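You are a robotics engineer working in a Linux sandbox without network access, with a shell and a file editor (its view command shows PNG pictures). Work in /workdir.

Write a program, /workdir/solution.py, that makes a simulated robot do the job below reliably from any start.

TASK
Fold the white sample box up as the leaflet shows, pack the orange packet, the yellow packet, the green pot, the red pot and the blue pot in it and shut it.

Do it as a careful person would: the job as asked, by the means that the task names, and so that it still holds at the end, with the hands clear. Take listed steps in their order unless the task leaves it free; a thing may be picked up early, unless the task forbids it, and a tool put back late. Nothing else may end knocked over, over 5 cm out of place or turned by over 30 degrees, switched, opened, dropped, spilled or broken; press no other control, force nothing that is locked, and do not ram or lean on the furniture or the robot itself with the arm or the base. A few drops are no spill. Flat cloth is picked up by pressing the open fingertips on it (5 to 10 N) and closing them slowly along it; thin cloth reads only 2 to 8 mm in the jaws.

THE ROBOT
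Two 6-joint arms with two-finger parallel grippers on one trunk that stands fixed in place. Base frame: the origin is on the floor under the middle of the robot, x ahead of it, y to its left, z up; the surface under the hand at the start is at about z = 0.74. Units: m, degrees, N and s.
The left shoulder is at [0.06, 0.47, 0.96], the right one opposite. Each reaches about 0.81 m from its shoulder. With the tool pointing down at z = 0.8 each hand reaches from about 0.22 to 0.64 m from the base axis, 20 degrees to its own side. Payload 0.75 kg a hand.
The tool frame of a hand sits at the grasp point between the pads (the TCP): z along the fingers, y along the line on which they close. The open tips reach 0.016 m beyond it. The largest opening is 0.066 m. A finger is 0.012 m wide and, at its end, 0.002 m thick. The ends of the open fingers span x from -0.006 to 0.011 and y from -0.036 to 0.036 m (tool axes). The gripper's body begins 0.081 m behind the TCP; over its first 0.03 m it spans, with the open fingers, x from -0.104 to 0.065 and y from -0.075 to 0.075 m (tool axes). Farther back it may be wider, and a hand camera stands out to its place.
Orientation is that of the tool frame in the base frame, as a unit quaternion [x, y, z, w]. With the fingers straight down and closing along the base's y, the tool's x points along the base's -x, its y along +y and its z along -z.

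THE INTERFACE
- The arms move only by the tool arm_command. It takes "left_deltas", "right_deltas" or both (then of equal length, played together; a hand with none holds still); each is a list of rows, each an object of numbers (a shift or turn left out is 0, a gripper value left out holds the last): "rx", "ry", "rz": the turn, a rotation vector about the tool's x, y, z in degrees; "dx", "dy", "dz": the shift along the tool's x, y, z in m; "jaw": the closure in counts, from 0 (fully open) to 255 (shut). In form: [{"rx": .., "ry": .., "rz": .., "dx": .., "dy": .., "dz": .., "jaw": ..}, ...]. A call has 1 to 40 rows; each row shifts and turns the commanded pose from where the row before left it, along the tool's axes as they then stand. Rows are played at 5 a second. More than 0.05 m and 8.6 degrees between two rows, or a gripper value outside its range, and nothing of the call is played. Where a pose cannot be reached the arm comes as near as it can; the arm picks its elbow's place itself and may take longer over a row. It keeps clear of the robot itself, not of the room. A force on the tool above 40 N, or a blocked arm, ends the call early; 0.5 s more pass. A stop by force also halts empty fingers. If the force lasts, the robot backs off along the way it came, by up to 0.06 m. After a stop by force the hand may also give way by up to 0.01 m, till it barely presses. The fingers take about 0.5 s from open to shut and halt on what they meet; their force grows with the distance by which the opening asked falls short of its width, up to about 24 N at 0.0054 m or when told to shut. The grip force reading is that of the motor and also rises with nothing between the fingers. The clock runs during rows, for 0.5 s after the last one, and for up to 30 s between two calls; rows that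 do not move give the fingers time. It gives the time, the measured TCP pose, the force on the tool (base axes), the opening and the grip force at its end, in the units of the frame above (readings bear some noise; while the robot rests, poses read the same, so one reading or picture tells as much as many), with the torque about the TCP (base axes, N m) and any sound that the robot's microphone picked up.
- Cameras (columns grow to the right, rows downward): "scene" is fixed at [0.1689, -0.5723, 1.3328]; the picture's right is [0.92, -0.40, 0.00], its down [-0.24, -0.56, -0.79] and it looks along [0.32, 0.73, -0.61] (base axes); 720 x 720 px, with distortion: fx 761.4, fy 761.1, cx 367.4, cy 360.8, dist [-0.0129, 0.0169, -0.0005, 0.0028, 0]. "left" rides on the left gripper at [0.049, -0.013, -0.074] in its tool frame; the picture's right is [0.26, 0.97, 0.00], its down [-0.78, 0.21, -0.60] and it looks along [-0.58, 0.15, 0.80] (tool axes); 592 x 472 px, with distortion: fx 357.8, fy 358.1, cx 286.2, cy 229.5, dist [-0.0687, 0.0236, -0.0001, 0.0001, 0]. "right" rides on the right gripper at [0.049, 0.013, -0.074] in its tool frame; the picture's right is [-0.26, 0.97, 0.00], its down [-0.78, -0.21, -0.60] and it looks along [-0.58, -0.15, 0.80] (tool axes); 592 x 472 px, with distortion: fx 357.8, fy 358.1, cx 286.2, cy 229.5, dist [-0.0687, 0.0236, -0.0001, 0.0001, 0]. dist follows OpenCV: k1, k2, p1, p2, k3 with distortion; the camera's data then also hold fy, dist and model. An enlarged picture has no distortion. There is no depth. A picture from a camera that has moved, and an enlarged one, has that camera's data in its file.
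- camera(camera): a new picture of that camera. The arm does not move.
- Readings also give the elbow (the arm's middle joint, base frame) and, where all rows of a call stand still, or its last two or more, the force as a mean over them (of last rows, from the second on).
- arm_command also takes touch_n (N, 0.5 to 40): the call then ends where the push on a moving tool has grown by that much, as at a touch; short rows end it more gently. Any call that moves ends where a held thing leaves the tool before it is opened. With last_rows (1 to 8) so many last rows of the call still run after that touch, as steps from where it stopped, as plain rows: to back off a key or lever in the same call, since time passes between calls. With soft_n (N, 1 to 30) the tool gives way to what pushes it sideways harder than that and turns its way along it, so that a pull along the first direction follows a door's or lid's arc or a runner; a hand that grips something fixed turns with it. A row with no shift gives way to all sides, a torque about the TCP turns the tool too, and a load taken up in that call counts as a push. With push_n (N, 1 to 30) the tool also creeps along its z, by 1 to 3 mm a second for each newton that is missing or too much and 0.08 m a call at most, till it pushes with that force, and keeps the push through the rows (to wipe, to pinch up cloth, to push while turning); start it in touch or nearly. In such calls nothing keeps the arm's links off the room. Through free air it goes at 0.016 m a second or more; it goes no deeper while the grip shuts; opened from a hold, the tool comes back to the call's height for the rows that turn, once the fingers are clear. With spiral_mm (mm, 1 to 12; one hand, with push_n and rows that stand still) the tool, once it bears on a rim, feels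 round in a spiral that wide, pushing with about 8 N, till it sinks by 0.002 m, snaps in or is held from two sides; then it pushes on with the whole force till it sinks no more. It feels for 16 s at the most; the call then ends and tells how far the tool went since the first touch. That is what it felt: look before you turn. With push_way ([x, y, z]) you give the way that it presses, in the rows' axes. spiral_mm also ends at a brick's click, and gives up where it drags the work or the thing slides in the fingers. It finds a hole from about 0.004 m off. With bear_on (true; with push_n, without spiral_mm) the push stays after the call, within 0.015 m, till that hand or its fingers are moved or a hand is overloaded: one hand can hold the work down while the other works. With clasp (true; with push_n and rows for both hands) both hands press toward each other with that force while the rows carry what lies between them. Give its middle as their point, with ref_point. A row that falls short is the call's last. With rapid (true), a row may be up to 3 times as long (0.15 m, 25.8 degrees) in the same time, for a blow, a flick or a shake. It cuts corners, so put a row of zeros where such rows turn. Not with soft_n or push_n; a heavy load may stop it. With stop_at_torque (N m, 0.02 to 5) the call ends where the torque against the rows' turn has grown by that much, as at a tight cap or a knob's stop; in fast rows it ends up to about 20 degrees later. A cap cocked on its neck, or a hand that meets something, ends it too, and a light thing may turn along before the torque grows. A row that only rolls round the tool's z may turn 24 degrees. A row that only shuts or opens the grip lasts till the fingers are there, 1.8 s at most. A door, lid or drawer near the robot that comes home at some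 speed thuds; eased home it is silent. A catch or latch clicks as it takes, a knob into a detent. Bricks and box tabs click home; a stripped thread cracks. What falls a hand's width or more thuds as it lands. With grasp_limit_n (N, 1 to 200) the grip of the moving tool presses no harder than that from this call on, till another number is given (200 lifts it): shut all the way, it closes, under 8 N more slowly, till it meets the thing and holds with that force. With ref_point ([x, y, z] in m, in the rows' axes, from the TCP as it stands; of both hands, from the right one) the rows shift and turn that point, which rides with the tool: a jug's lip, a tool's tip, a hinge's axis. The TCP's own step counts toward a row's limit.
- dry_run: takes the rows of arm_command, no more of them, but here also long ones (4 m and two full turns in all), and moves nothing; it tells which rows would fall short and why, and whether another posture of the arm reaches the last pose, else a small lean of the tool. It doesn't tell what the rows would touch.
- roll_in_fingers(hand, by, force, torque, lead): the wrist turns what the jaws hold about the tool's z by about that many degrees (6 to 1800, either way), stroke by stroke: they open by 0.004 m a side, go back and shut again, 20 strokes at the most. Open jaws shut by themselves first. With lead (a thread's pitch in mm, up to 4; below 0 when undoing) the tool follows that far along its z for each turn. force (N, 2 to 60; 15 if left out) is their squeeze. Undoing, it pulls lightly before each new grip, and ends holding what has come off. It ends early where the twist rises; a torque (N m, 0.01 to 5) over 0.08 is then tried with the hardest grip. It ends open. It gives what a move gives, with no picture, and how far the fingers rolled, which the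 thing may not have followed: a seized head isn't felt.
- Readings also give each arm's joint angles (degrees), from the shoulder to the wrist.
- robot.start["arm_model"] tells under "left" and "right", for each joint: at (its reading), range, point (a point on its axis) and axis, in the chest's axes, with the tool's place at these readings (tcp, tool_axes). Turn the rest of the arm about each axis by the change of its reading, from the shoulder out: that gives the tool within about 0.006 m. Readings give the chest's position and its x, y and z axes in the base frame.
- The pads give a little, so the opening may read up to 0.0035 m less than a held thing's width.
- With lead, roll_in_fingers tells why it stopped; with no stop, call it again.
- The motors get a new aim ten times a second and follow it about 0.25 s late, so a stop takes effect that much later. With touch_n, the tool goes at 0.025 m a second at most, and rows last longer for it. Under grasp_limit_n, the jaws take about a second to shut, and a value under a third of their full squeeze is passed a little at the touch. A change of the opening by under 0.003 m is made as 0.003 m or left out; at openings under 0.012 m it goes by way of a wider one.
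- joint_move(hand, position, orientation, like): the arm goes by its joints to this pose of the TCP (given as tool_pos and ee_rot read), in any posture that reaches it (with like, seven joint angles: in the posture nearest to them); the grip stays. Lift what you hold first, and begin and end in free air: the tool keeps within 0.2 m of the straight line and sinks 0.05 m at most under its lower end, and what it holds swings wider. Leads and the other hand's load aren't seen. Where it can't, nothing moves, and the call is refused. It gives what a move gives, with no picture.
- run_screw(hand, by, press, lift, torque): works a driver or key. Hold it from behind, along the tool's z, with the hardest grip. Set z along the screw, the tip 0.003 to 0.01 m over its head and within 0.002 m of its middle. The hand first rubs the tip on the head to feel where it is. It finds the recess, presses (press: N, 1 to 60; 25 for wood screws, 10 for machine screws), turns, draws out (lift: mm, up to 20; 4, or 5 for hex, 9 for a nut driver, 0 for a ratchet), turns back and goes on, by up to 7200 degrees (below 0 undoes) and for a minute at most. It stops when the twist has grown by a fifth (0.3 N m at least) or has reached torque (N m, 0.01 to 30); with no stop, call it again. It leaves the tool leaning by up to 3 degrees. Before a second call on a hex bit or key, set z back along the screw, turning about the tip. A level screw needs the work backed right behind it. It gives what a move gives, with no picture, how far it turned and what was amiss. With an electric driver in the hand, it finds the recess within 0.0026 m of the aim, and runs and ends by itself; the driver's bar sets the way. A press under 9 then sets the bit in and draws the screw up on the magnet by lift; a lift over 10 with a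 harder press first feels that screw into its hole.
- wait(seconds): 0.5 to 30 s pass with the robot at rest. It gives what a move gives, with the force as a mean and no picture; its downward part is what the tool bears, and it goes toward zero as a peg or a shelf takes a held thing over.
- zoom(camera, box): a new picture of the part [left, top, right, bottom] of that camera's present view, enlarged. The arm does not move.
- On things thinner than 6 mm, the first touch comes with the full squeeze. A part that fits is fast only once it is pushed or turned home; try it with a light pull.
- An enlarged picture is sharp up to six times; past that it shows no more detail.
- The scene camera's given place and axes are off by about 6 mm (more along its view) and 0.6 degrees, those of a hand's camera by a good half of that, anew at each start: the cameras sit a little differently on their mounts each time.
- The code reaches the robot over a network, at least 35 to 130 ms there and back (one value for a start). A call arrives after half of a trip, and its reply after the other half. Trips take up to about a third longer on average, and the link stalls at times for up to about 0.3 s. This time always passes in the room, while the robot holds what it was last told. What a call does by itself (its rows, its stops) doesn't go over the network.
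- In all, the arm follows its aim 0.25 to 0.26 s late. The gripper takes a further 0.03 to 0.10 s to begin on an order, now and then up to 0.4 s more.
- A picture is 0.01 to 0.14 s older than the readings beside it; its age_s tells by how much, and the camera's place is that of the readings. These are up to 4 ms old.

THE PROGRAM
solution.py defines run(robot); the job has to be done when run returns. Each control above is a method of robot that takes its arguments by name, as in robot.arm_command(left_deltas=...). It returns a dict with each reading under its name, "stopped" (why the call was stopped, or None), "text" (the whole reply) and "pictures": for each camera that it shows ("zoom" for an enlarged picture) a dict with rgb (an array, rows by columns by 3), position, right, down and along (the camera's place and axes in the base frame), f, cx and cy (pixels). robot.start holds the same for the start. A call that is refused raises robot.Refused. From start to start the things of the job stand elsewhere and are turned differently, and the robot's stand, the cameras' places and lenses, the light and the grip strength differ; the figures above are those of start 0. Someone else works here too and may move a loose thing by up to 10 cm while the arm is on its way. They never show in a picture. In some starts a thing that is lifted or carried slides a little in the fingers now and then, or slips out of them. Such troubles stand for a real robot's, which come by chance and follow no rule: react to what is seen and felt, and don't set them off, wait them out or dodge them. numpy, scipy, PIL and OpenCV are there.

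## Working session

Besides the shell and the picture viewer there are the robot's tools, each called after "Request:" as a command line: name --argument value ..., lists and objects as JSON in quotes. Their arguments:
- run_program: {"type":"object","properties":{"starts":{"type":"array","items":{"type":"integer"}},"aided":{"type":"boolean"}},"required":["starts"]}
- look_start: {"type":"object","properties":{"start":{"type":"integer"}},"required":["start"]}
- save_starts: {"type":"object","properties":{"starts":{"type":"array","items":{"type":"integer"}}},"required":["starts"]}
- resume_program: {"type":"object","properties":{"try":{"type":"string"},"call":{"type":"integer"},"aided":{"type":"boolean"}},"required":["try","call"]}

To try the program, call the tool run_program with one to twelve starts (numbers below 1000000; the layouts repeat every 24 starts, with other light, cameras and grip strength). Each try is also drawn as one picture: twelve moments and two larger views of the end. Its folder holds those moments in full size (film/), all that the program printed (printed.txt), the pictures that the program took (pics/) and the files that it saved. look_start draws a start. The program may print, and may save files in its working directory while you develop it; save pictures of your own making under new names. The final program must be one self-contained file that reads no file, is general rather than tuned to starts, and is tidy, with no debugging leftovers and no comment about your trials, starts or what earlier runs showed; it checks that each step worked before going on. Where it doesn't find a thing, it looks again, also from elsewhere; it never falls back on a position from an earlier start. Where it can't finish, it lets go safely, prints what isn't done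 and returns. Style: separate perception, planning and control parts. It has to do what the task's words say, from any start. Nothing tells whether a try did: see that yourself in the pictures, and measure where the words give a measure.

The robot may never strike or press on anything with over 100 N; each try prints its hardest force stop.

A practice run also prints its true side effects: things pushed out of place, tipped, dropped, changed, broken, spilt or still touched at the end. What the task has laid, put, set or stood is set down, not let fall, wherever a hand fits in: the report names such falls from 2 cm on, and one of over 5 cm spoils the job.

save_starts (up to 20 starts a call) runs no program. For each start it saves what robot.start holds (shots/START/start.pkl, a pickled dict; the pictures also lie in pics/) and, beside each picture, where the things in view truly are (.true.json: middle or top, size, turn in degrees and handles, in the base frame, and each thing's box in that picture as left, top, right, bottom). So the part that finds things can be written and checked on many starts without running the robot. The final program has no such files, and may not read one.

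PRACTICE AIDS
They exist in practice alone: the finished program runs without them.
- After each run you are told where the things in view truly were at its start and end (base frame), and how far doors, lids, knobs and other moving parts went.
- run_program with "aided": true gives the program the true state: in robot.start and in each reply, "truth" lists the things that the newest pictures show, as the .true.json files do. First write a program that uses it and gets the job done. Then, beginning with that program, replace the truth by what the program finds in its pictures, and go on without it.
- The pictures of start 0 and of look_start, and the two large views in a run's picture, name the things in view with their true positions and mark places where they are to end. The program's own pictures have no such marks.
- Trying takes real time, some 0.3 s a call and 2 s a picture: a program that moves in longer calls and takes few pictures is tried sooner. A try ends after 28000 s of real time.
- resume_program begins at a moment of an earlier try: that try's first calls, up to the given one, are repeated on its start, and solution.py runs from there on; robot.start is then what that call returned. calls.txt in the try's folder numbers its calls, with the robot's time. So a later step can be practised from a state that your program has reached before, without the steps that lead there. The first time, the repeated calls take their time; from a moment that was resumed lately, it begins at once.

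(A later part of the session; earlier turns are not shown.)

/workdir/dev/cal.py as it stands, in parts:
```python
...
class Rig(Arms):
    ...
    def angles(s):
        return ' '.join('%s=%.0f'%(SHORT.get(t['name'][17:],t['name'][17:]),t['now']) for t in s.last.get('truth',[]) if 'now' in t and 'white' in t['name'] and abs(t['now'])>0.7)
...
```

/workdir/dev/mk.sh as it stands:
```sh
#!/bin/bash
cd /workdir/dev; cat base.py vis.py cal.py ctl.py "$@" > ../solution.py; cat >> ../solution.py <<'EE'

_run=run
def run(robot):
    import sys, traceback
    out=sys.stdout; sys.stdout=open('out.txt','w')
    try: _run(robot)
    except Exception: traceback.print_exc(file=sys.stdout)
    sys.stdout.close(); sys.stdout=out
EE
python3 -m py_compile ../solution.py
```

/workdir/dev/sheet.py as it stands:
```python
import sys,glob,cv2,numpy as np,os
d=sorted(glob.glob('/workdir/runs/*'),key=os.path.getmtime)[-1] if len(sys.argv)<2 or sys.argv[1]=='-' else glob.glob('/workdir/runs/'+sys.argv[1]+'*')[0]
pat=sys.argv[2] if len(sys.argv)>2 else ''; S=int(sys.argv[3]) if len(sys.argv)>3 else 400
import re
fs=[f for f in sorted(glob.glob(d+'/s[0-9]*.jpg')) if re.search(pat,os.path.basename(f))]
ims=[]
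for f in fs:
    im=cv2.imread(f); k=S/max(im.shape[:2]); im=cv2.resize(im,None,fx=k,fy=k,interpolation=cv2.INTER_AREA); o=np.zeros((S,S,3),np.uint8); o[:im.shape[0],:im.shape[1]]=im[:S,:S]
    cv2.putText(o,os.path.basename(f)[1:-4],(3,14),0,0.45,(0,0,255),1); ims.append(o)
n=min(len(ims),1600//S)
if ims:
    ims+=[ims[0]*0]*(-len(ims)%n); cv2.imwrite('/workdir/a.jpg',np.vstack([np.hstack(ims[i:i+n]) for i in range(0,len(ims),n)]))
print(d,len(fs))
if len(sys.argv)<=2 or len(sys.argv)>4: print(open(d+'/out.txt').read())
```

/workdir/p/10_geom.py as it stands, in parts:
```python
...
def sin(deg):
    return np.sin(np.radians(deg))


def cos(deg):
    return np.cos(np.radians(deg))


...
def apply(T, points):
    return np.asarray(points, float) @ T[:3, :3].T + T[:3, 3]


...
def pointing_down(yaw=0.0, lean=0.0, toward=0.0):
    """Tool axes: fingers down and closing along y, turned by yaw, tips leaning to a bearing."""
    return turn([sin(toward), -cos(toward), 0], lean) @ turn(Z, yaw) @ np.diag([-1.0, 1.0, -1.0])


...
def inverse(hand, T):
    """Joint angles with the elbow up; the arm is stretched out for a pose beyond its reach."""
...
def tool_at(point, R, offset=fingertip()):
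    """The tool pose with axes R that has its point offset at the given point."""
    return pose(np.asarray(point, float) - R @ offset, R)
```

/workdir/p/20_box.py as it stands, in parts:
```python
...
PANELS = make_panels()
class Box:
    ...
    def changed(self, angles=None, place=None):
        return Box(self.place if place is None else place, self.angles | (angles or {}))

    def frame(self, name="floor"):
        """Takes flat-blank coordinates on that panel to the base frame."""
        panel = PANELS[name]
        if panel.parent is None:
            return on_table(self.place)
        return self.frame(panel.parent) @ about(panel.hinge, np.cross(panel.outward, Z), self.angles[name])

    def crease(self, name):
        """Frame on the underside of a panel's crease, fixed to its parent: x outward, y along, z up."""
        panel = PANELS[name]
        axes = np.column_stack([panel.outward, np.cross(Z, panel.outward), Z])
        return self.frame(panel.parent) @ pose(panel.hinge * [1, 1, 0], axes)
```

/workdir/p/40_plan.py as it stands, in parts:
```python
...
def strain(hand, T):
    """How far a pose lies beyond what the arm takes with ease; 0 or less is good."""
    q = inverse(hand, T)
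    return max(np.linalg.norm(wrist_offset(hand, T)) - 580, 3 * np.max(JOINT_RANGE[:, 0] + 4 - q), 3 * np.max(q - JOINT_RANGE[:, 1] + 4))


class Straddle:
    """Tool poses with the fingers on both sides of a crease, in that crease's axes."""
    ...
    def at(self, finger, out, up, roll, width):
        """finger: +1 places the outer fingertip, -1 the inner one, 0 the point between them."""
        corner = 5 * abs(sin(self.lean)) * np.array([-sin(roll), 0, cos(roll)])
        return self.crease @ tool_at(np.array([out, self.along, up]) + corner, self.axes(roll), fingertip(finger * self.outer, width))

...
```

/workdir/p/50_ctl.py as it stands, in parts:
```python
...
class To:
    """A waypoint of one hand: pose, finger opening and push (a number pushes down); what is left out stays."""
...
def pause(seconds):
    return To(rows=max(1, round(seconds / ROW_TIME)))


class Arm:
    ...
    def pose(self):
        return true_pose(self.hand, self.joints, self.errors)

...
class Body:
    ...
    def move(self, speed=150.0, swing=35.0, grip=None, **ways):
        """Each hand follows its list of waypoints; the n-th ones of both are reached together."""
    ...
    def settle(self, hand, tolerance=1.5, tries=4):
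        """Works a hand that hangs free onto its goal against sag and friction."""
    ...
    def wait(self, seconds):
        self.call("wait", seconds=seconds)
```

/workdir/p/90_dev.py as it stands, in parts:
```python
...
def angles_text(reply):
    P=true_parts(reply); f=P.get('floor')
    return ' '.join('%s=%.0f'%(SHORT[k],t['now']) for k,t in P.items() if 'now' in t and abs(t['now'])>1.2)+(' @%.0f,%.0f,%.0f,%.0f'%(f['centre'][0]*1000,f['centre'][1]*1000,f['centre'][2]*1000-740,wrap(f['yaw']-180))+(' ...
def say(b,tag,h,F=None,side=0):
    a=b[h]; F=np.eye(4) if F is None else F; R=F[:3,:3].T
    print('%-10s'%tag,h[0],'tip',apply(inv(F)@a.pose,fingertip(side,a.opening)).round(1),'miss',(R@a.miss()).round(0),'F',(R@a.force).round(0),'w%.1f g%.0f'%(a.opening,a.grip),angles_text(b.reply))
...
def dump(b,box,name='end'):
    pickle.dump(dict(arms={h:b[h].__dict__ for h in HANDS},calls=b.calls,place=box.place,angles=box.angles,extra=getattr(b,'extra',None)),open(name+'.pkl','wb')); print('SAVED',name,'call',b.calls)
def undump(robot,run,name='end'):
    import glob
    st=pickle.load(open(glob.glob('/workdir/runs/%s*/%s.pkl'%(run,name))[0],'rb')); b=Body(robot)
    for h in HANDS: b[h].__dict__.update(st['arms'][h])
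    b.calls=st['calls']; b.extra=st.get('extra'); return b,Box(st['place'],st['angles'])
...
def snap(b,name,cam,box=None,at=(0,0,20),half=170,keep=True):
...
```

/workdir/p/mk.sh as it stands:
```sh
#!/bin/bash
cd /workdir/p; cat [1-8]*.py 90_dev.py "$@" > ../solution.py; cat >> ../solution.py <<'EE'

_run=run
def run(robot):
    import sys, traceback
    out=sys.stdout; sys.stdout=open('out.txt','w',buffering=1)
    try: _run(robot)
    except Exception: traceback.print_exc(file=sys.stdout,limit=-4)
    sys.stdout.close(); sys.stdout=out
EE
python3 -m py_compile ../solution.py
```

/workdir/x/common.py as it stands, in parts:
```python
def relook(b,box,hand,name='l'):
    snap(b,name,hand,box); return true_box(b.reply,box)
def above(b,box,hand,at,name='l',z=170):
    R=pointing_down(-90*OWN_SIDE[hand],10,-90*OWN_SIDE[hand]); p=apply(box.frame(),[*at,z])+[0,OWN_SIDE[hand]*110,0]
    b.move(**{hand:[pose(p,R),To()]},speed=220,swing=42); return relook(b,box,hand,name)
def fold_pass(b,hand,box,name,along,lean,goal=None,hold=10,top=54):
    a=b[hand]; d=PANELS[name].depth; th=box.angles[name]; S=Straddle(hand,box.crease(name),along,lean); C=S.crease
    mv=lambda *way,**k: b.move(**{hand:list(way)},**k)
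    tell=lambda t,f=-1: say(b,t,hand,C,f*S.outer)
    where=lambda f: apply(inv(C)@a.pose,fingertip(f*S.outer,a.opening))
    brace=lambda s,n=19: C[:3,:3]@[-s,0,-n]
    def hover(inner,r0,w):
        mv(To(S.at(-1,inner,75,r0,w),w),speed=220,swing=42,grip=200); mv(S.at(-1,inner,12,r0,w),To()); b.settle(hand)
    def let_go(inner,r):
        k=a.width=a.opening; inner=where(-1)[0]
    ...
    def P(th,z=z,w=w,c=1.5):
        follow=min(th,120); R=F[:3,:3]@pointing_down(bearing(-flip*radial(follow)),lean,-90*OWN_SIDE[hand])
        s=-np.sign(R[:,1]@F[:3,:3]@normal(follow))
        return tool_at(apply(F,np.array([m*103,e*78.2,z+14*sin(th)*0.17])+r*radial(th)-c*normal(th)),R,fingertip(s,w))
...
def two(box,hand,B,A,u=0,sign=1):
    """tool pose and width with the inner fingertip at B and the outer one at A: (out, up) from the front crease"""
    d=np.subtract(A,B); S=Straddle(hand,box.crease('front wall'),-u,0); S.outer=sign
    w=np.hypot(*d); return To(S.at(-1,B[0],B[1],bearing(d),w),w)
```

View /workdir/a.jpg

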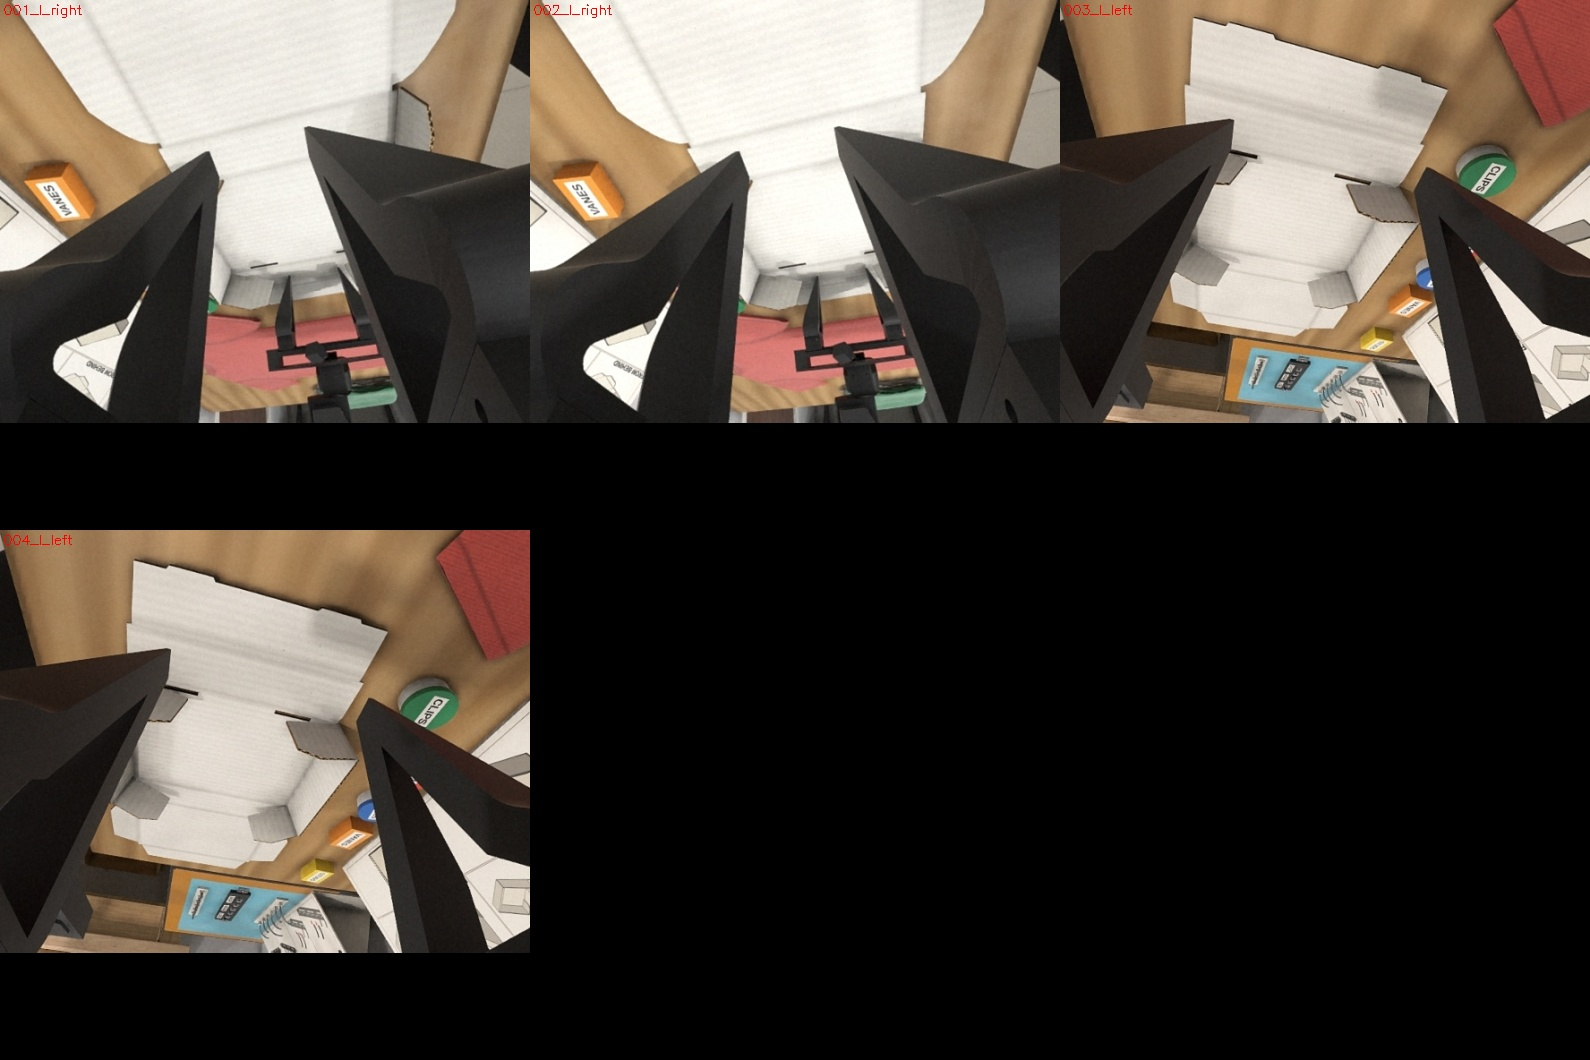

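```bash
cd /workdir; cat >> x/common.py <<'E'
def pin_floor(b,box,v=-15,lean=40,force=20):
    hand='right'; R=box.frame()[:3,:3]@pointing_down(0,lean,90); P=lambda z:tool_at(apply(box.frame(),[0,v,z]),R)
    print('pin strain',round(strain(hand,P(3))),inverse(hand,P(3)).round())
    b.move(**{hand:[To(P(120),0)]},speed=220,swing=42,grip=200); b.move(**{hand:[P(16),To()]}); b.settle(hand)
    b.move(**{hand:[P(5),To(push=force,rows=3)]},speed=30); say(b,'pin',hand,box.frame())
E
cat > x/e6.py <<'E'
def run(robot):
    b,box=undump(robot,'032'); h='left'; mv=lambda *way,**k: b.move(left=list(way),**k)
    S=Straddle(h,box.crease('front wall'),0,0); C=S.crease; w=30; r0=-42
    A=lambda o,u,r=r0: S.at(1,o,u,r,w)
    print([round(strain(h,A(o,u))) for o,u in ((114,0),(0,84),(-40,50))],inverse(h,A(114,0)))
    mv(To(A(116,90),w),speed=220,swing=42,grip=200)
    pin_floor(b,box)
    mv(A(116,10),To()); b.settle(h); mv(A(114,1.5),To(push=4,rows=2),To(),speed=30); say(b,'down',h,C,S.outer)
    mv(A(98,1.5),To(A(86,2),push=0),To(),speed=30); say(b,'under',h,C,S.outer); snap(b,'under','scene',box,(0,100,30))
    for ts in ((10,20,30),(45,60,75),(85,95)):
        mv(*[A(84*cos(t),1.5+84*sin(t)) for t in ts],To(),speed=60); say(b,'arc%d'%ts[-1],h,C,S.outer)
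    snap(b,'up','scene',box,(0,100,30))
    for o,u in ((-18,79),(-29,71),(-38,59),(-40,48)):
        mv(A(o,u),To(),speed=50); say(b,'over',h,C,S.outer)
    snap(b,'over','scene',box,(0,100,30))
    b.wait(6)
    mv(A(-38,62),A(-20,85),A(20,105),A(70,120),To(),speed=70); say(b,'away',h,C,S.outer)
    snap(b,'rest','scene',box,(0,100,30)); box=relook(b,box,h); dump(b,box)
E
cd p; ./mk.sh ../x/common.py ../x/e6.py
```

```text
(no output)
```

Request:
resume_program --try "032_start6" --call 211 --aided true

```text
start 6: the program ran to its end; ended at 456 s after 29 calls; force stops 0; side effects: sample box is still touched; picture: runs/033_start6/film.png
truly, at the start (base frame, m): white sample box middle [0.389, 0.011, 0.741], turned -177.0 degrees; orange packet middle [0.598, -0.048, 0.75], turned -99.0 degrees; white sample box inside top [0.389, 0.01, 0.743], turned -177.0 degrees; yellow packet middle [0.607, -0.196, 0.75], turned -97.0 degrees; green pot middle [0.554, 0.194, 0.75], turned -89.0 degrees; red pot middle [0.6, 0.108, 0.75], turned -102.0 degrees; blue pot middle [0.596, 0.031, 0.75], turned -80.0 degrees; white sample box wall top middle [0.382, 0.144, 0.741], turned to -0.0 degrees (shut 90.0, open 0.0); white sample box inner wall middle [0.38, 0.171, 0.741], turned to 0.0 degrees (shut 90.0, open 0.0); white sample box front wall middle [0.383, 0.117, 0.741], turned to -0.0 degrees (shut 90.0, open 0.0); white sample box right front ear middle [0.258, 0.112, 0.741], turned to -0.0 degrees (shut 90.0, open 0.0); white sample box back wall middle [0.395, -0.094, 0.741], turned to -0.0 degrees (shut 90.0, open 0.0); white sample box right back ear middle [0.27, -0.101, 0.741], turned to 0.0 degrees (shut 90.0, open 0.0);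 white sample box lid middle [0.401, -0.195, 0.741], turned to 0.0 degrees (shut 90.0, open 0.0); white sample box right lid wing middle [0.286, -0.204, 0.741], turned to 0.0 degrees (shut 90.0, open 0.0); white sample box right side middle [0.264, 0.004, 0.741], turned to 0.0 degrees (shut 90.0, open 0.0)
truly, at the end (base frame, m): white sample box middle [0.39, 0.063, 0.741], turned 180.0 degrees; orange packet middle [0.598, -0.048, 0.75], turned -99.0 degrees; white sample box inside top [0.39, 0.062, 0.743], turned 180.0 degrees; yellow packet middle [0.607, -0.196, 0.75], turned -97.0 degrees; green pot middle [0.555, 0.194, 0.75], turned -89.0 degrees; red pot middle [0.6, 0.108, 0.75], turned -102.0 degrees; blue pot middle [0.596, 0.031, 0.75], turned -80.0 degrees; white sample box back wall middle [0.39, -0.042, 0.741], turned to 0.0 degrees (shut 90.0, open 0.0); white sample box inner wall middle [0.391, 0.168, 0.814], turned to 3.9 degrees (shut 90.0, open 0.0); white sample box left back ear middle [0.476, -0.023, 0.773], turned to 72.3 degrees (shut 90.0, open 0.0); white sample box wall top middle [0.391, 0.169, 0.787], turned to 28.0 degrees (shut 90.0, open 0.0); white sample box left side middle [0.501, 0.063, 0.764], turned to 68.2 degrees (shut 90.0, open 0.0); white sample box right side middle [0.28, 0.064, 0.764], turned to 68.6 degrees (shut 90.0, open 0.0); white sample box front wall middle [0.391, 0.157, 0.762], turned to 60.2 degrees (shut 90.0, open 0.0); white sample box left front ear middle [0.474, 0.142, 0.775], turned to 87.9 degrees (shut 90.0, open 0.0); white sample box right front ear middle [0.308, 0.143, 0.775], turned to 88.0 degrees (shut 90.0, open 0.0)
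truly, parts that move: white sample box wall top turns from 90 (shut) to 0 (open) degrees: -0 at the start, -0 to 52.1 on the way, 28 at the end; white sample box inner wall turns from 90 (shut) to 0 (open) degrees: 0 at the start, 0 to 15.2 on the way, 3.9 at the end; white sample box front wall turns from 90 (shut) to 0 (open) degrees: -0 at the start, -0.1 to 104.7 on the way, 60.2 at the end; white sample box right front ear turns from 90 (shut) to 0 (open) degrees: -0 at the start, -0 to 148.4 on the way, 88 at the end; white sample box back wall turns from 90 (shut) to 0 (open) degrees: -0 at the start, -0 to -0 on the way, 0 at the end; white sample box right back ear turns from 90 (shut) to 0 (open) degrees: 0 at the start, 0 to 76.1 on the way, 76.1 at the end; white sample box lid turns from 90 (shut) to 0 (open) degrees: 0 at the start, 0 to 0.1 on the way, 0 at the end; white sample box right lid wing turns from 90 (shut) to 0 (open) degrees: 0 at the start, 0 to 0.9 on the way, 0.9 at the end
```

```bash
cd /workdir; python3 dev/sheet.py
```

```text
/workdir/runs/033_start6 5
[-97, -123, -101] [-13.    32.73 121.14 -73.38  42.93  50.91]
pin strain -39 [49. 52. 77. 56. 31.  5.]
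pin        r tip [  1.2 -15.5   5.1] miss [-1.  0. -0.] F [-0. -1. 22.] w0.0 g26 ENB=76 EFB=72 IW=2 SF=72 SN=76 WT=2 ENF=87 @390,64,1,0
down       l tip [113.9  -1.7   1.6] miss [ 0.  2. -0.] F [1. 1. 3.] w30.0 g0 IW=2 WT=2 ENB=76 EFB=72 SF=72 SN=76 EFF=84 @390,64,1,0
under      l tip [90.1 -2.9  2.5] miss [-4.  3. -1.] F [3. 2. 1.] w30.3 g0 IW=4 WT=5 FW=4 ENB=76 EFB=72 SF=72 SN=76 EFF=84 @390,64,1,0
arc30      l tip [77.2 -1.2 41.4] miss [-4.  1.  2.] F [ 2. -1. -5.] w30.6 g1 IW=9 WT=11 FW=22 ENB=76 EFB=72 SF=72 EFF=84 SN=76 @390,64,1,0
arc75      l tip [25.3 -2.5 82.1] miss [-3.  3.  0.] F [ 2.  1. -3.] w30.3 g1 IW=8 WT=11 FW=68 ENB=76 EFB=72 EFF=84 ENF=87 SF=72 @390,64,1,0
arc95      l tip [-2.8 -4.1 85.3] miss [-4.  4. -0.] F [3. 3. 1.] w30.3 g1 IW=8 WT=10 FW=87 ENB=76 EFB=72 EFF=89 SF=72 ENF=89 @390,64,1,0
over       l tip [-10.2  -5.3  79.5] miss [-7.  5. -1.] F [6. 3. 3.] w30.3 g0 IW=8 WT=10 FW=94 ENB=76 EFB=72 EFF=102 ENF=105 SF=72 @390,64,1,0
over       l tip [-22.1  -6.4  73.9] miss [-7.  6. -3.] F [6. 2. 6.] w30.0 g0 IW=13 WT=18 FW=99 ENB=76 EFB=72 EFF=126 SF=70 SN=74 @390,64,1,0
over       l tip [-33.3  -6.7  63.8] miss [-5.  7. -5.] F [5. 3. 6.] w30.0 g0 IW=14 WT=40 FW=102 EFF=137 ENB=76 EFB=72 SF=69 SN=73 @390,64,1,0
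over       l tip [-37.2  -6.9  58. ] miss [ -3.   7. -10.] F [11.  8. 17.] w29.4 g0 IW=14 WT=50 FW=104 EFF=144 EFB=72 ENB=76 SF=70 ENF=148 @390,64,1,0
away       l tip [ 70.2  -0.3 122. ] miss [-0.  0. -2.] F [-1. -4. -2.] w30.0 g0 IW=4 EFB=72 ENB=76 WT=28 SF=68 SN=69 FW=60 EFF=88 @390,63,1,0
SAVED end call 240
```

View /workdir/a.jpg

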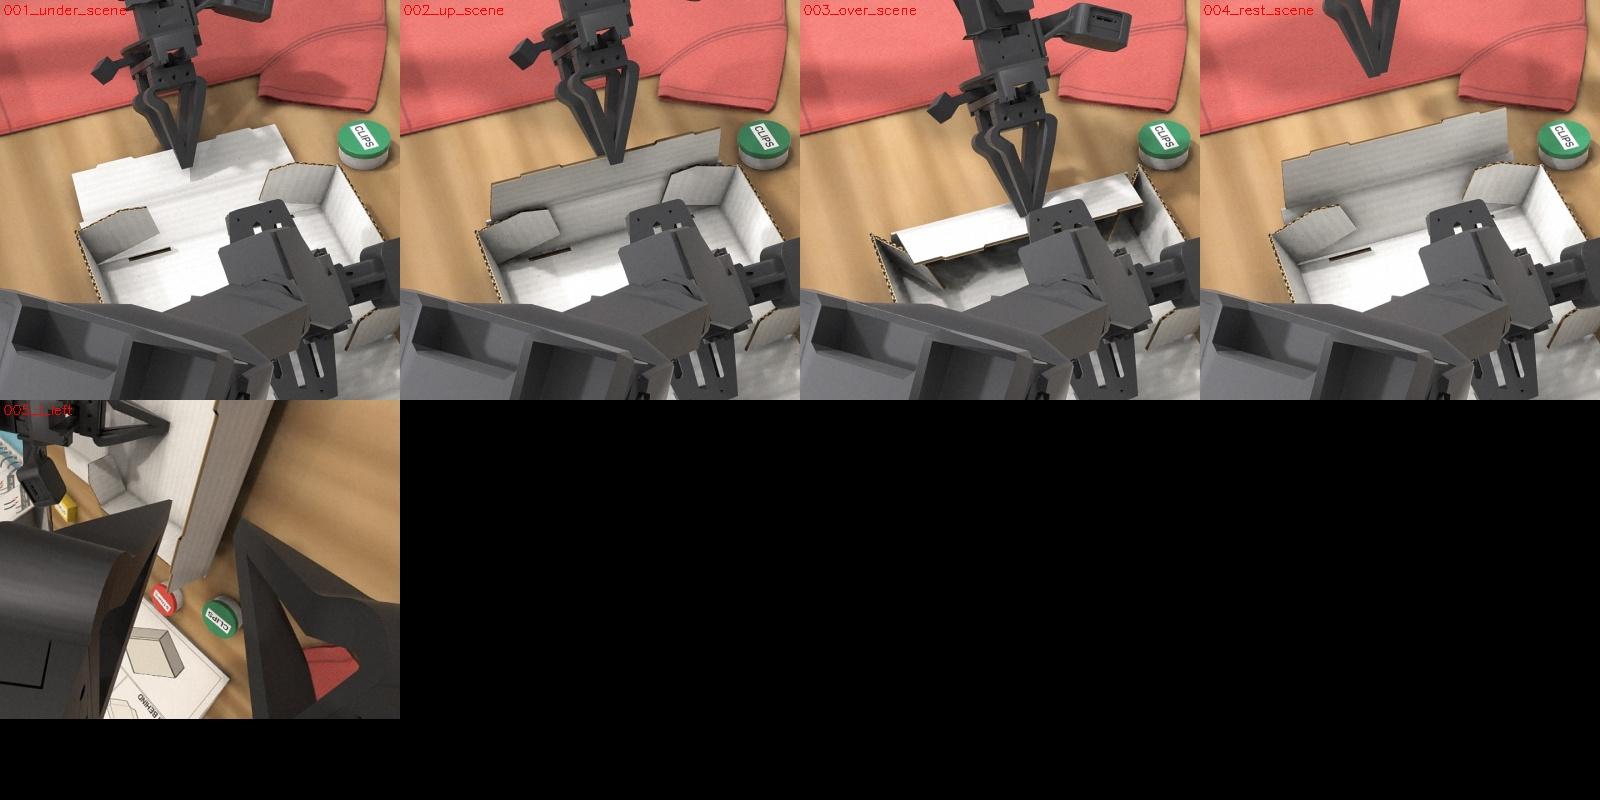

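```bash
cd /workdir; sed -i 's/def fold_pass(b,hand,box,name,along,lean,goal=None,hold=10,top=54):/def fold_pass(b,hand,box,name,along,lean,goal=None,hold=10,top=54,th=None):/; s/d=PANELS\[name\].depth; th=box.angles\[name\]; S=/d=PANELS[name].depth; th=box.angles[name] if th is None else th; S=/' x/common.py
cat > x/e7.py <<'E'
def run(robot):
    b,box=undump(robot,'032'); h='left'
    PANELS['wall top'].depth=53.8
    fold_pass(b,h,box,'wall top',0,0,th=8); box=above(b,box,h,(0,100)); print(angles_text(b.reply))
    th=box.angles['wall top']+box.angles['inner wall']; dump(b,box,'p2')
    if th>20:
        fold_pass(b,h,box,'wall top',0,0,th=max(th,33),goal=box.changed(place=(390,70,0))); box=above(b,box,h,(0,100)); print(angles_text(b.reply))
    snap(b,'rest','scene',box,(0,100,30)); dump(b,box)
E
cd p; ./mk.sh ../x/common.py ../x/e7.py
```

```text
(no output)
```

Request:
resume_program --try "032_start6" --call 211 --aided true

```text
start 6: the program ran to its end; ended at 455 s after 21 calls; force stops 0; side effects: none; picture: runs/034_start6/film.png
truly, at the start (base frame, m): white sample box middle [0.389, 0.011, 0.741], turned -177.0 degrees; orange packet middle [0.598, -0.048, 0.75], turned -99.0 degrees; white sample box inside top [0.389, 0.01, 0.743], turned -177.0 degrees; yellow packet middle [0.607, -0.196, 0.75], turned -97.0 degrees; green pot middle [0.554, 0.194, 0.75], turned -89.0 degrees; red pot middle [0.6, 0.108, 0.75], turned -102.0 degrees; blue pot middle [0.596, 0.031, 0.75], turned -80.0 degrees; white sample box wall top middle [0.382, 0.144, 0.741], turned to -0.0 degrees (shut 90.0, open 0.0); white sample box inner wall middle [0.38, 0.171, 0.741], turned to 0.0 degrees (shut 90.0, open 0.0); white sample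 box front wall middle [0.383, 0.117, 0.741], turned to -0.0 degrees (shut 90.0, open 0.0); white sample box right front ear middle [0.258, 0.112, 0.741], turned to -0.0 degrees (shut 90.0, open 0.0); white sample box back wall middle [0.395, -0.094, 0.741], turned to -0.0 degrees (shut 90.0, open 0.0); white sample box right back ear middle [0.27, -0.101, 0.741], turned to 0.0 degrees (shut 90.0, open 0.0); white sample box lid middle [0.401, -0.195, 0.741], turned to 0.0 degrees (shut 90.0, open 0.0); white sample box right lid wing middle [0.286, -0.204, 0.741], turned to 0.0 degrees (shut 90.0, open 0.0); white sample box right side middle [0.264, 0.004, 0.741], turned to 0.0 degrees (shut 90.0, open 0.0)
truly, at the end (base frame, m): white sample box middle [0.392, 0.054, 0.742], turned -180.0 degrees; orange packet middle [0.598, -0.048, 0.75], turned -99.0 degrees; white sample box inside top [0.392, 0.052, 0.743], turned -180.0 degrees; yellow packet middle [0.607, -0.196, 0.75], turned -97.0 degrees; green pot middle [0.555, 0.194, 0.75], turned -89.0 degrees; red pot middle [0.6, 0.108, 0.75], turned -102.0 degrees; blue pot middle [0.596, 0.031, 0.75], turned -80.0 degrees; white sample box inner wall middle [0.392, 0.21, 0.756], turned to 10.6 degrees (shut 90.0, open 0.0); white sample box wall top middle [0.392, 0.187, 0.743], turned to 19.4 degrees (shut 90.0, open 0.0); white sample box front wall middle [0.392, 0.16, 0.742], turned to -0.0 degrees (shut 90.0, open 0.0); white sample box right front ear middle [0.313, 0.133, 0.772], turned to 87.2 degrees (shut 90.0, open 0.0); white sample box left front ear middle [0.473, 0.135, 0.773], turned to 84.3 degrees (shut 90.0, open 0.0); white sample box right side middle [0.285, 0.053, 0.765], turned to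 75.6 degrees (shut 90.0, open 0.0); white sample box left side middle [0.501, 0.054, 0.764], turned to 71.8 degrees (shut 90.0, open 0.0); small red t-shirt middle [0.476, 0.505, 0.742], its own corners (two of the hem, then the upper outer ends) [[0.244, 0.339, 0.742], [0.244, 0.672, 0.742], [0.591, 0.758, 0.743], [0.591, 0.253, 0.743]], the middle of its top edge [0.679, 0.505, 0.742], 100% lying open; upright grey clip middle [0.425, -0.41, 0.753], turned -90.0 degrees
truly, parts that move: white sample box wall top turns from 90 (shut) to 0 (open) degrees: -0 at the start, -0 to 38.6 on the way, 19.4 at the end; white sample box inner wall turns from 90 (shut) to 0 (open) degrees: 0 at the start, 0 to 24 on the way, 10.6 at the end; white sample box front wall turns from 90 (shut) to 0 (open) degrees: -0 at the start, -0.1 to -0 on the way, -0 at the end; white sample box right front ear turns from 90 (shut) to 0 (open) degrees: -0 at the start, -0 to 87.2 on the way, 87.2 at the end; white sample box back wall turns from 90 (shut) to 0 (open) degrees: -0 at the start, -0 to -0 on the way, -0 at the end; white sample box right back ear turns from 90 (shut) to 0 (open) degrees: 0 at the start, 0 to 76.1 on the way, 76.1 at the end; white sample box lid turns from 90 (shut) to 0 (open) degrees: 0 at the start, 0 to 0 on the way, 0 at the end; white sample box right lid wing turns from 90 (shut) to 0 (open) degrees: 0 at the start, 0 to 0 on the way, 0 at the end
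```

```bash
cd /workdir; python3 dev/sheet.py
```

```text
/workdir/runs/034_start6 3
wall top 8
pinch      l tip [-8.9 -1.   2.8] miss [-0.  1. -0.] F [ 8.  5. 25.] w63.6 g9 IW=2 WT=3 EFF=84 ENF=87 SF=72 SN=76 ENB=76 EFB=72 @390,63,2,0
roll20     l tip [-9.2 -1.   3.2] miss [2. 1. 0.] F [ 7.  4. 22.] w61.8 g8 IW=15 WT=16 EFF=84 ENF=87 SF=72 SN=76 ENB=76 EFB=72 @390,63,2,0
roll32     l tip [-8.9 -1.   3.4] miss [2. 1. 0.] F [ 6.  2. 24.] w59.7 g8 IW=18 WT=27 EFF=84 ENF=87 SF=72 SN=76 ENB=76 EFB=72 @390,63,2,0
roll46     l tip [-8.4 -1.1  3.7] miss [2. 1. 1.] F [ 8.  5. 27.] w56.4 g3 IW=24 WT=38 EFF=84 ENF=87 SF=72 SN=76 ENB=76 EFB=72 @390,63,2,0
away       l tip [-8.3 -0.6 68.9] miss [0. 1. 1.] F [-2. -3. -1.] w66.0 g0 IW=9 WT=18 EFF=84 ENF=87 SF=72 SN=76 ENB=76 EFB=72 @390,63,2,0
IW=9 WT=18 ENF=87 EFF=84 SN=76 SF=72 @390,63,2,0
SAVED p2 call 223
wall top 33
close      l tip [-19.1  -4.3   2.9] miss [-11.   5.  -2.] F [14.  7. 30.] w57.3 g10 IW=13 WT=21 ENF=87 EFF=84 SN=76 SF=72 ENB=76 EFB=72 @395,53,2,0
away       l tip [-18.6   1.   67.7] miss [-0. -1.  2.] F [ 0.  1. -2.] w66.0 g0 IW=11 WT=19 EFF=84 ENF=87 SN=76 SF=72 ENB=76 EFB=72 @392,54,2,0
IW=11 WT=19 ENF=87 EFF=84 SN=76 SF=72 @392,54,2,0
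SAVED end call 232
```

```bash
cd /workdir; cat >> x/common.py <<'E'
def chain(fw,top,d,off=0.0):
    """(out, up) from the front crease of the point d along the inner wall, off outside its mid-plane"""
    e=lambda t: np.array([cos(t),sin(t)])
    return np.array([0,1.5])+48.1*e(fw)+6.8*e(fw+top/2)+d*e(fw+top)+off*e(fw+top-90)
E
cat > x/e8.py <<'E'
def run(robot):
    b,box=undump(robot,'032'); h='left'; mv=lambda *way,**k: b.move(left=list(way),**k)
    S=Straddle(h,box.crease('front wall'),0,0); C=S.crease; w=24; r0=-42
    A=lambda o,u,r=r0: S.at(1,o,u,r,w)
    H=lambda fw,top,d=25: S.at(0,*chain(fw,top,d),fw+top-90,0)
    mv(To(A(116,90),w),speed=220,swing=42,grip=200)
    pin_floor(b,box,v=-35)
    mv(A(116,10),To()); b.settle(h); mv(A(114,1.5),To(push=4,rows=2),To(),speed=30); say(b,'down',h,C,S.outer)
    mv(A(98,1.5),To(A(84,2),push=0),A(76,12),A(*chain(22,20,23,1.5)),To(),speed=40); say(b,'under',h,C,S.outer)
    mv(To(H(27,21),0,rows=4),pause(.6),grip=24); say(b,'pinch',h,C,0)
    for way in (((22,40),(15,60)),((10,80),(7,100),(5,120))):
        mv(*[H(*k) for k in way],To(),swing=25); say(b,'bend',h,C,0)
    snap(b,'bent','scene',box,(0,100,30)); b.wait(6)
    mv(H(15,100),H(30,80),H(50,62),To(),swing=25,speed=60); say(b,'raise',h,C,0); snap(b,'raised','scene',box,(0,100,30)); b.wait(3)
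    mv(H(28,60),To(width=30,rows=2),H(28,60,80),To(),speed=70,grip=200); say(b,'away',h,C,0)
    snap(b,'rest','scene',box,(0,100,30)); box=relook(b,box,h); dump(b,box,'creased')
    S=Straddle(h,box.crease('front wall'),0,0); C=S.crease
    B=lambda fw,top,d,off=3.5: S.at(-1,*chain(fw,top,d,off),r0,59)
    mv(To(B(28,60,80,30),59),B(28,60,40,18),To()); b.settle(h)
    for k in ((32,64,40),(45,75,42),(62,85,42),(78,92,42)):
        mv(B(*k),To(),speed=60); say(b,'push',h,C,-S.outer)
    snap(b,'push','scene',box,(0,100,30))
    for k in ((85,100,42),(87,115,40),(89,135,38),(90,155,36),(90,170,34)):
        mv(two(box,h,chain(*k,3.5),(1.5+20*cos(k[0]),21)),To(),speed=40); say(b,'roll',h,C,-S.outer); snap(b,'roll','scene',box,(0,80,30))
    mv(To(width=0),pause(1),grip=200); say(b,'squeeze',h,C,-S.outer); snap(b,'squeeze','scene',box,(0,80,30))
    mv(To(width=30,rows=3),pause(1),pose([0,0,70])@b[h].goal); say(b,'away',h,C,-S.outer); snap(b,'end','scene',box,(0,80,30))
    box=relook(b,box,h); dump(b,box)
E
cd p; ./mk.sh ../x/common.py ../x/e8.py
```

```text
(no output)
```

Request:
resume_program --try "032_start6" --call 211 --aided true

```text
start 6: the program ran to its end; ended at 478 s after 47 calls; force stops 0; side effects: sample box is still touched; sample box inner is still touched; picture: runs/035_start6/film.png
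truly, at the start (base frame, m): white sample box middle [0.389, 0.011, 0.741], turned -177.0 degrees; orange packet middle [0.598, -0.048, 0.75], turned -99.0 degrees; white sample box inside top [0.389, 0.01, 0.743], turned -177.0 degrees; yellow packet middle [0.607, -0.196, 0.75], turned -97.0 degrees; green pot middle [0.554, 0.194, 0.75], turned -89.0 degrees; red pot middle [0.6, 0.108, 0.75], turned -102.0 degrees; blue pot middle [0.596, 0.031, 0.75], turned -80.0 degrees; white sample box wall top middle [0.382, 0.144, 0.741], turned to -0.0 degrees (shut 90.0, open 0.0); white sample box inner wall middle [0.38, 0.171, 0.741], turned to 0.0 degrees (shut 90.0, open 0.0); white sample box front wall middle [0.383, 0.117, 0.741], turned to -0.0 degrees (shut 90.0, open 0.0); white sample box right front ear middle [0.258, 0.112, 0.741], turned to -0.0 degrees (shut 90.0, open 0.0); white sample box back wall middle [0.395, -0.094, 0.741], turned to -0.0 degrees (shut 90.0, open 0.0); white sample box right back ear middle [0.27, -0.101, 0.741], turned to 0.0 degrees (shut 90.0, open 0.0); white sample box lid middle [0.401, -0.195, 0.741], turned to 0.0 degrees (shut 90.0, open 0.0); white sample box right lid wing middle [0.286, -0.204, 0.741], turned to 0.0 degrees (shut 90.0, open 0.0); white sample box right side middle [0.264, 0.004, 0.741], turned to 0.0 degrees (shut 90.0, open 0.0)
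truly, at the end (base frame, m): white sample box middle [0.399, 0.057, 0.741], turned 177.0 degrees; orange packet middle [0.598, -0.048, 0.75], turned -99.0 degrees; white sample box inside top [0.398, 0.055, 0.743], turned 177.0 degrees; yellow packet middle [0.607, -0.196, 0.75], turned -97.0 degrees; green pot middle [0.555, 0.194, 0.75], turned -89.0 degrees; red pot middle [0.6, 0.108, 0.75], turned -102.0 degrees; blue pot middle [0.596, 0.031, 0.75], turned -80.0 degrees; white sample box inner wall middle [0.404, 0.155, 0.812], turned to 40.9 degrees (shut 90.0, open 0.0); white sample box wall top middle [0.404, 0.162, 0.787], turned to 7.4 degrees (shut 90.0, open 0.0); white sample box back wall middle [0.393, -0.049, 0.742], turned to 0.0 degrees (shut 90.0, open 0.0); white sample box front wall middle [0.404, 0.15, 0.763], turned to 61.9 degrees (shut 90.0, open 0.0); white sample box left back ear middle [0.479, -0.034, 0.773], turned to 72.2 degrees (shut 90.0, open 0.0); white sample box right front ear middle [0.323, 0.141, 0.773], turned to 87.3 degrees (shut 90.0, open 0.0); white sample box left front ear middle [0.485, 0.133, 0.774], turned to 84.4 degrees (shut 90.0, open 0.0); white sample box left side middle [0.508, 0.051, 0.764], turned to 70.7 degrees (shut 90.0, open 0.0); white sample box right side middle [0.291, 0.063, 0.765], turned to 74.4 degrees (shut 90.0, open 0.0)
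truly, parts that move: white sample box wall top turns from 90 (shut) to 0 (open) degrees: -0 at the start, -0 to 22.1 on the way, 7.4 at the end; white sample box inner wall turns from 90 (shut) to 0 (open) degrees: 0 at the start, 0 to 95.7 on the way, 40.9 at the end; white sample box front wall turns from 90 (shut) to 0 (open) degrees: -0 at the start, -0 to 96.4 on the way, 61.9 at the end; white sample box right front ear turns from 90 (shut) to 0 (open) degrees: -0 at the start, -0 to 121.4 on the way, 87.3 at the end; white sample box back wall turns from 90 (shut) to 0 (open) degrees: -0 at the start, -0 to 0.1 on the way, 0 at the end; white sample box right back ear turns from 90 (shut) to 0 (open) degrees: 0 at the start, 0 to 76.1 on the way, 76.1 at the end; white sample box lid turns from 90 (shut) to 0 (open) degrees: 0 at the start, 0 to 0 on the way, 0 at the end; white sample box right lid wing turns from 90 (shut) to 0 (open) degrees: 0 at the start, 0 to 0 on the way, 0 at the end
```

```bash
cd /workdir; python3 dev/sheet.py
```

```text
/workdir/runs/035_start6 13
pin strain -46 [47. 50. 82. 60. 30. -1.]
pin        r tip [  0.2 -33.9   4.9] miss [-0. -1. -0.] F [ 0.  2. 20.] w0.0 g25 ENB=76 EFB=72 IW=2 SN=76 SF=72 WT=2 ENF=87 @390,64,1,0
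down       l tip [116.6   0.8   1.6] miss [-2. -1. -0.] F [0. 1. 1.] w24.3 g0 IW=2 WT=2 ENB=76 EFB=72 SN=76 SF=72 EFF=84 @390,64,1,0
under      l tip [72.6 -0.7 35.6] miss [-4.  1.  2.] F [-0. -1. -5.] w24.6 g1 IW=9 WT=11 FW=21 ENB=76 EFB=72 EFF=84 ENF=87 SN=76 @390,63,1,0
pinch      l tip [66.   1.2 45.1] miss [-1. -1.  1.] F [-4. -5. -1.] w2.1 g20 IW=9 WT=11 FW=28 ENB=76 EFB=72 EFF=84 ENF=87 SN=76 @390,64,1,0
bend       l tip [59.9  1.3 43.7] miss [-2. -1. -1.] F [3. 5. 3.] w2.1 g21 IW=32 WT=22 FW=19 ENB=76 EFB=72 EFF=84 ENF=87 SN=76 @390,64,1,0
bend       l tip [41.8  0.8 32.3] miss [-5. -1.  0.] F [9. 8. 5.] w2.1 g20 IW=94 WT=21 FW=11 EFF=84 ENF=87 ENB=76 EFB=72 SN=76 @390,63,1,0
raise      l tip [27.6  0.1 65.4] miss [-5.  0.  3.] F [ 5.  4. -4.] w2.1 g20 IW=52 WT=10 FW=50 ENB=76 EFB=72 EFF=84 ENF=87 SN=76 @390,63,1,0
away       l tip [ 50.3  -1.6 109.4] miss [-1.  2.  0.] F [ 0. -1. -3.] w29.7 g0 IW=51 ENB=76 EFB=72 WT=8 FW=25 SN=76 SF=72 EFF=84 @390,63,1,0
SAVED creased call 236
push       l tip [44.1 -1.7 72.9] miss [-1.  1.  0.] F [2. 3. 2.] w59.4 g0 IW=63 WT=10 FW=27 EFB=72 EFF=84 ENF=87 SN=76 SF=72 @390,63,1,0
push       l tip [18.3  1.7 77.5] miss [-2. -2.  3.] F [ 0.  0. -2.] w59.4 g0 IW=55 WT=9 FW=25 EFB=72 ENF=87 EFF=84 SN=76 SF=72 @390,63,1,0
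push       l tip [-0.2 -6.3 74.9] miss [-13.   5.   1.] F [12.  7.  8.] w60.0 g2 IW=56 WT=10 FW=38 EFF=84 EFB=72 ENF=87 SN=76 SF=72 @390,63,1,0
push       l tip [  0.9 -20.9  57.9] miss [-37.  18.   7.] F [26.  9. 11.] w61.5 g7 IW=56 WT=10 FW=18 EFF=84 EFB=72 ENF=87 SF=72 SN=76 @397,57,1,-3
roll       l tip [ -1.1 -26.8  44.5] miss [-43.  24.   9.] F [25.  8.  7.] w58.8 g8 IW=56 WT=10 FW=12 EFF=84 EFB=72 ENF=87 SF=72 SN=76 @400,55,1,-4
roll       l tip [-32.   -7.1  38.2] miss [-10.   7.   3.] F [6. 3. 2.] w48.9 g1 FW=54 WT=9 IW=55 ENF=87 EFF=84 EFB=72 SF=72 SN=76 @400,55,1,-4
roll       l tip [-25.5  -6.6  25.5] miss [-10.   6.   3.] F [6. 3. 2.] w38.1 g2 FW=63 WT=9 IW=55 ENF=87 EFF=84 EFB=72 SF=72 SN=76 @400,55,1,-4
roll       l tip [-15.2  -6.5  17.6] miss [-10.   6.   2.] F [7. 5. 1.] w27.3 g2 FW=72 WT=8 IW=50 ENF=87 EFF=84 EFB=72 SF=72 SN=76 @400,55,1,-4
roll       l tip [-6.8 -6.8 15.5] miss [-10.   7.   2.] F [7. 6. 2.] w19.2 g2 FW=78 WT=8 IW=45 ENF=87 EFF=85 EFB=72 SF=72 SN=76 @400,55,1,-4
squeeze    l tip [-5.9 -3.6 18.3] miss [-2.  4.  1.] F [3. 3. 2.] w2.7 g33 FW=96 WT=2 IW=18 ENF=121 EFF=113 EFB=72 SF=71 SN=74 @398,57,1,-3
away       l tip [-18.7  -2.8  78.4] miss [-3.  3.  7.] F [ 0.  0. -2.] w30.3 g0 IW=40 WT=7 FW=62 EFB=72 ENF=87 EFF=84 SF=71 SN=74 @399,57,1,-3
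SAVED end call 258
```

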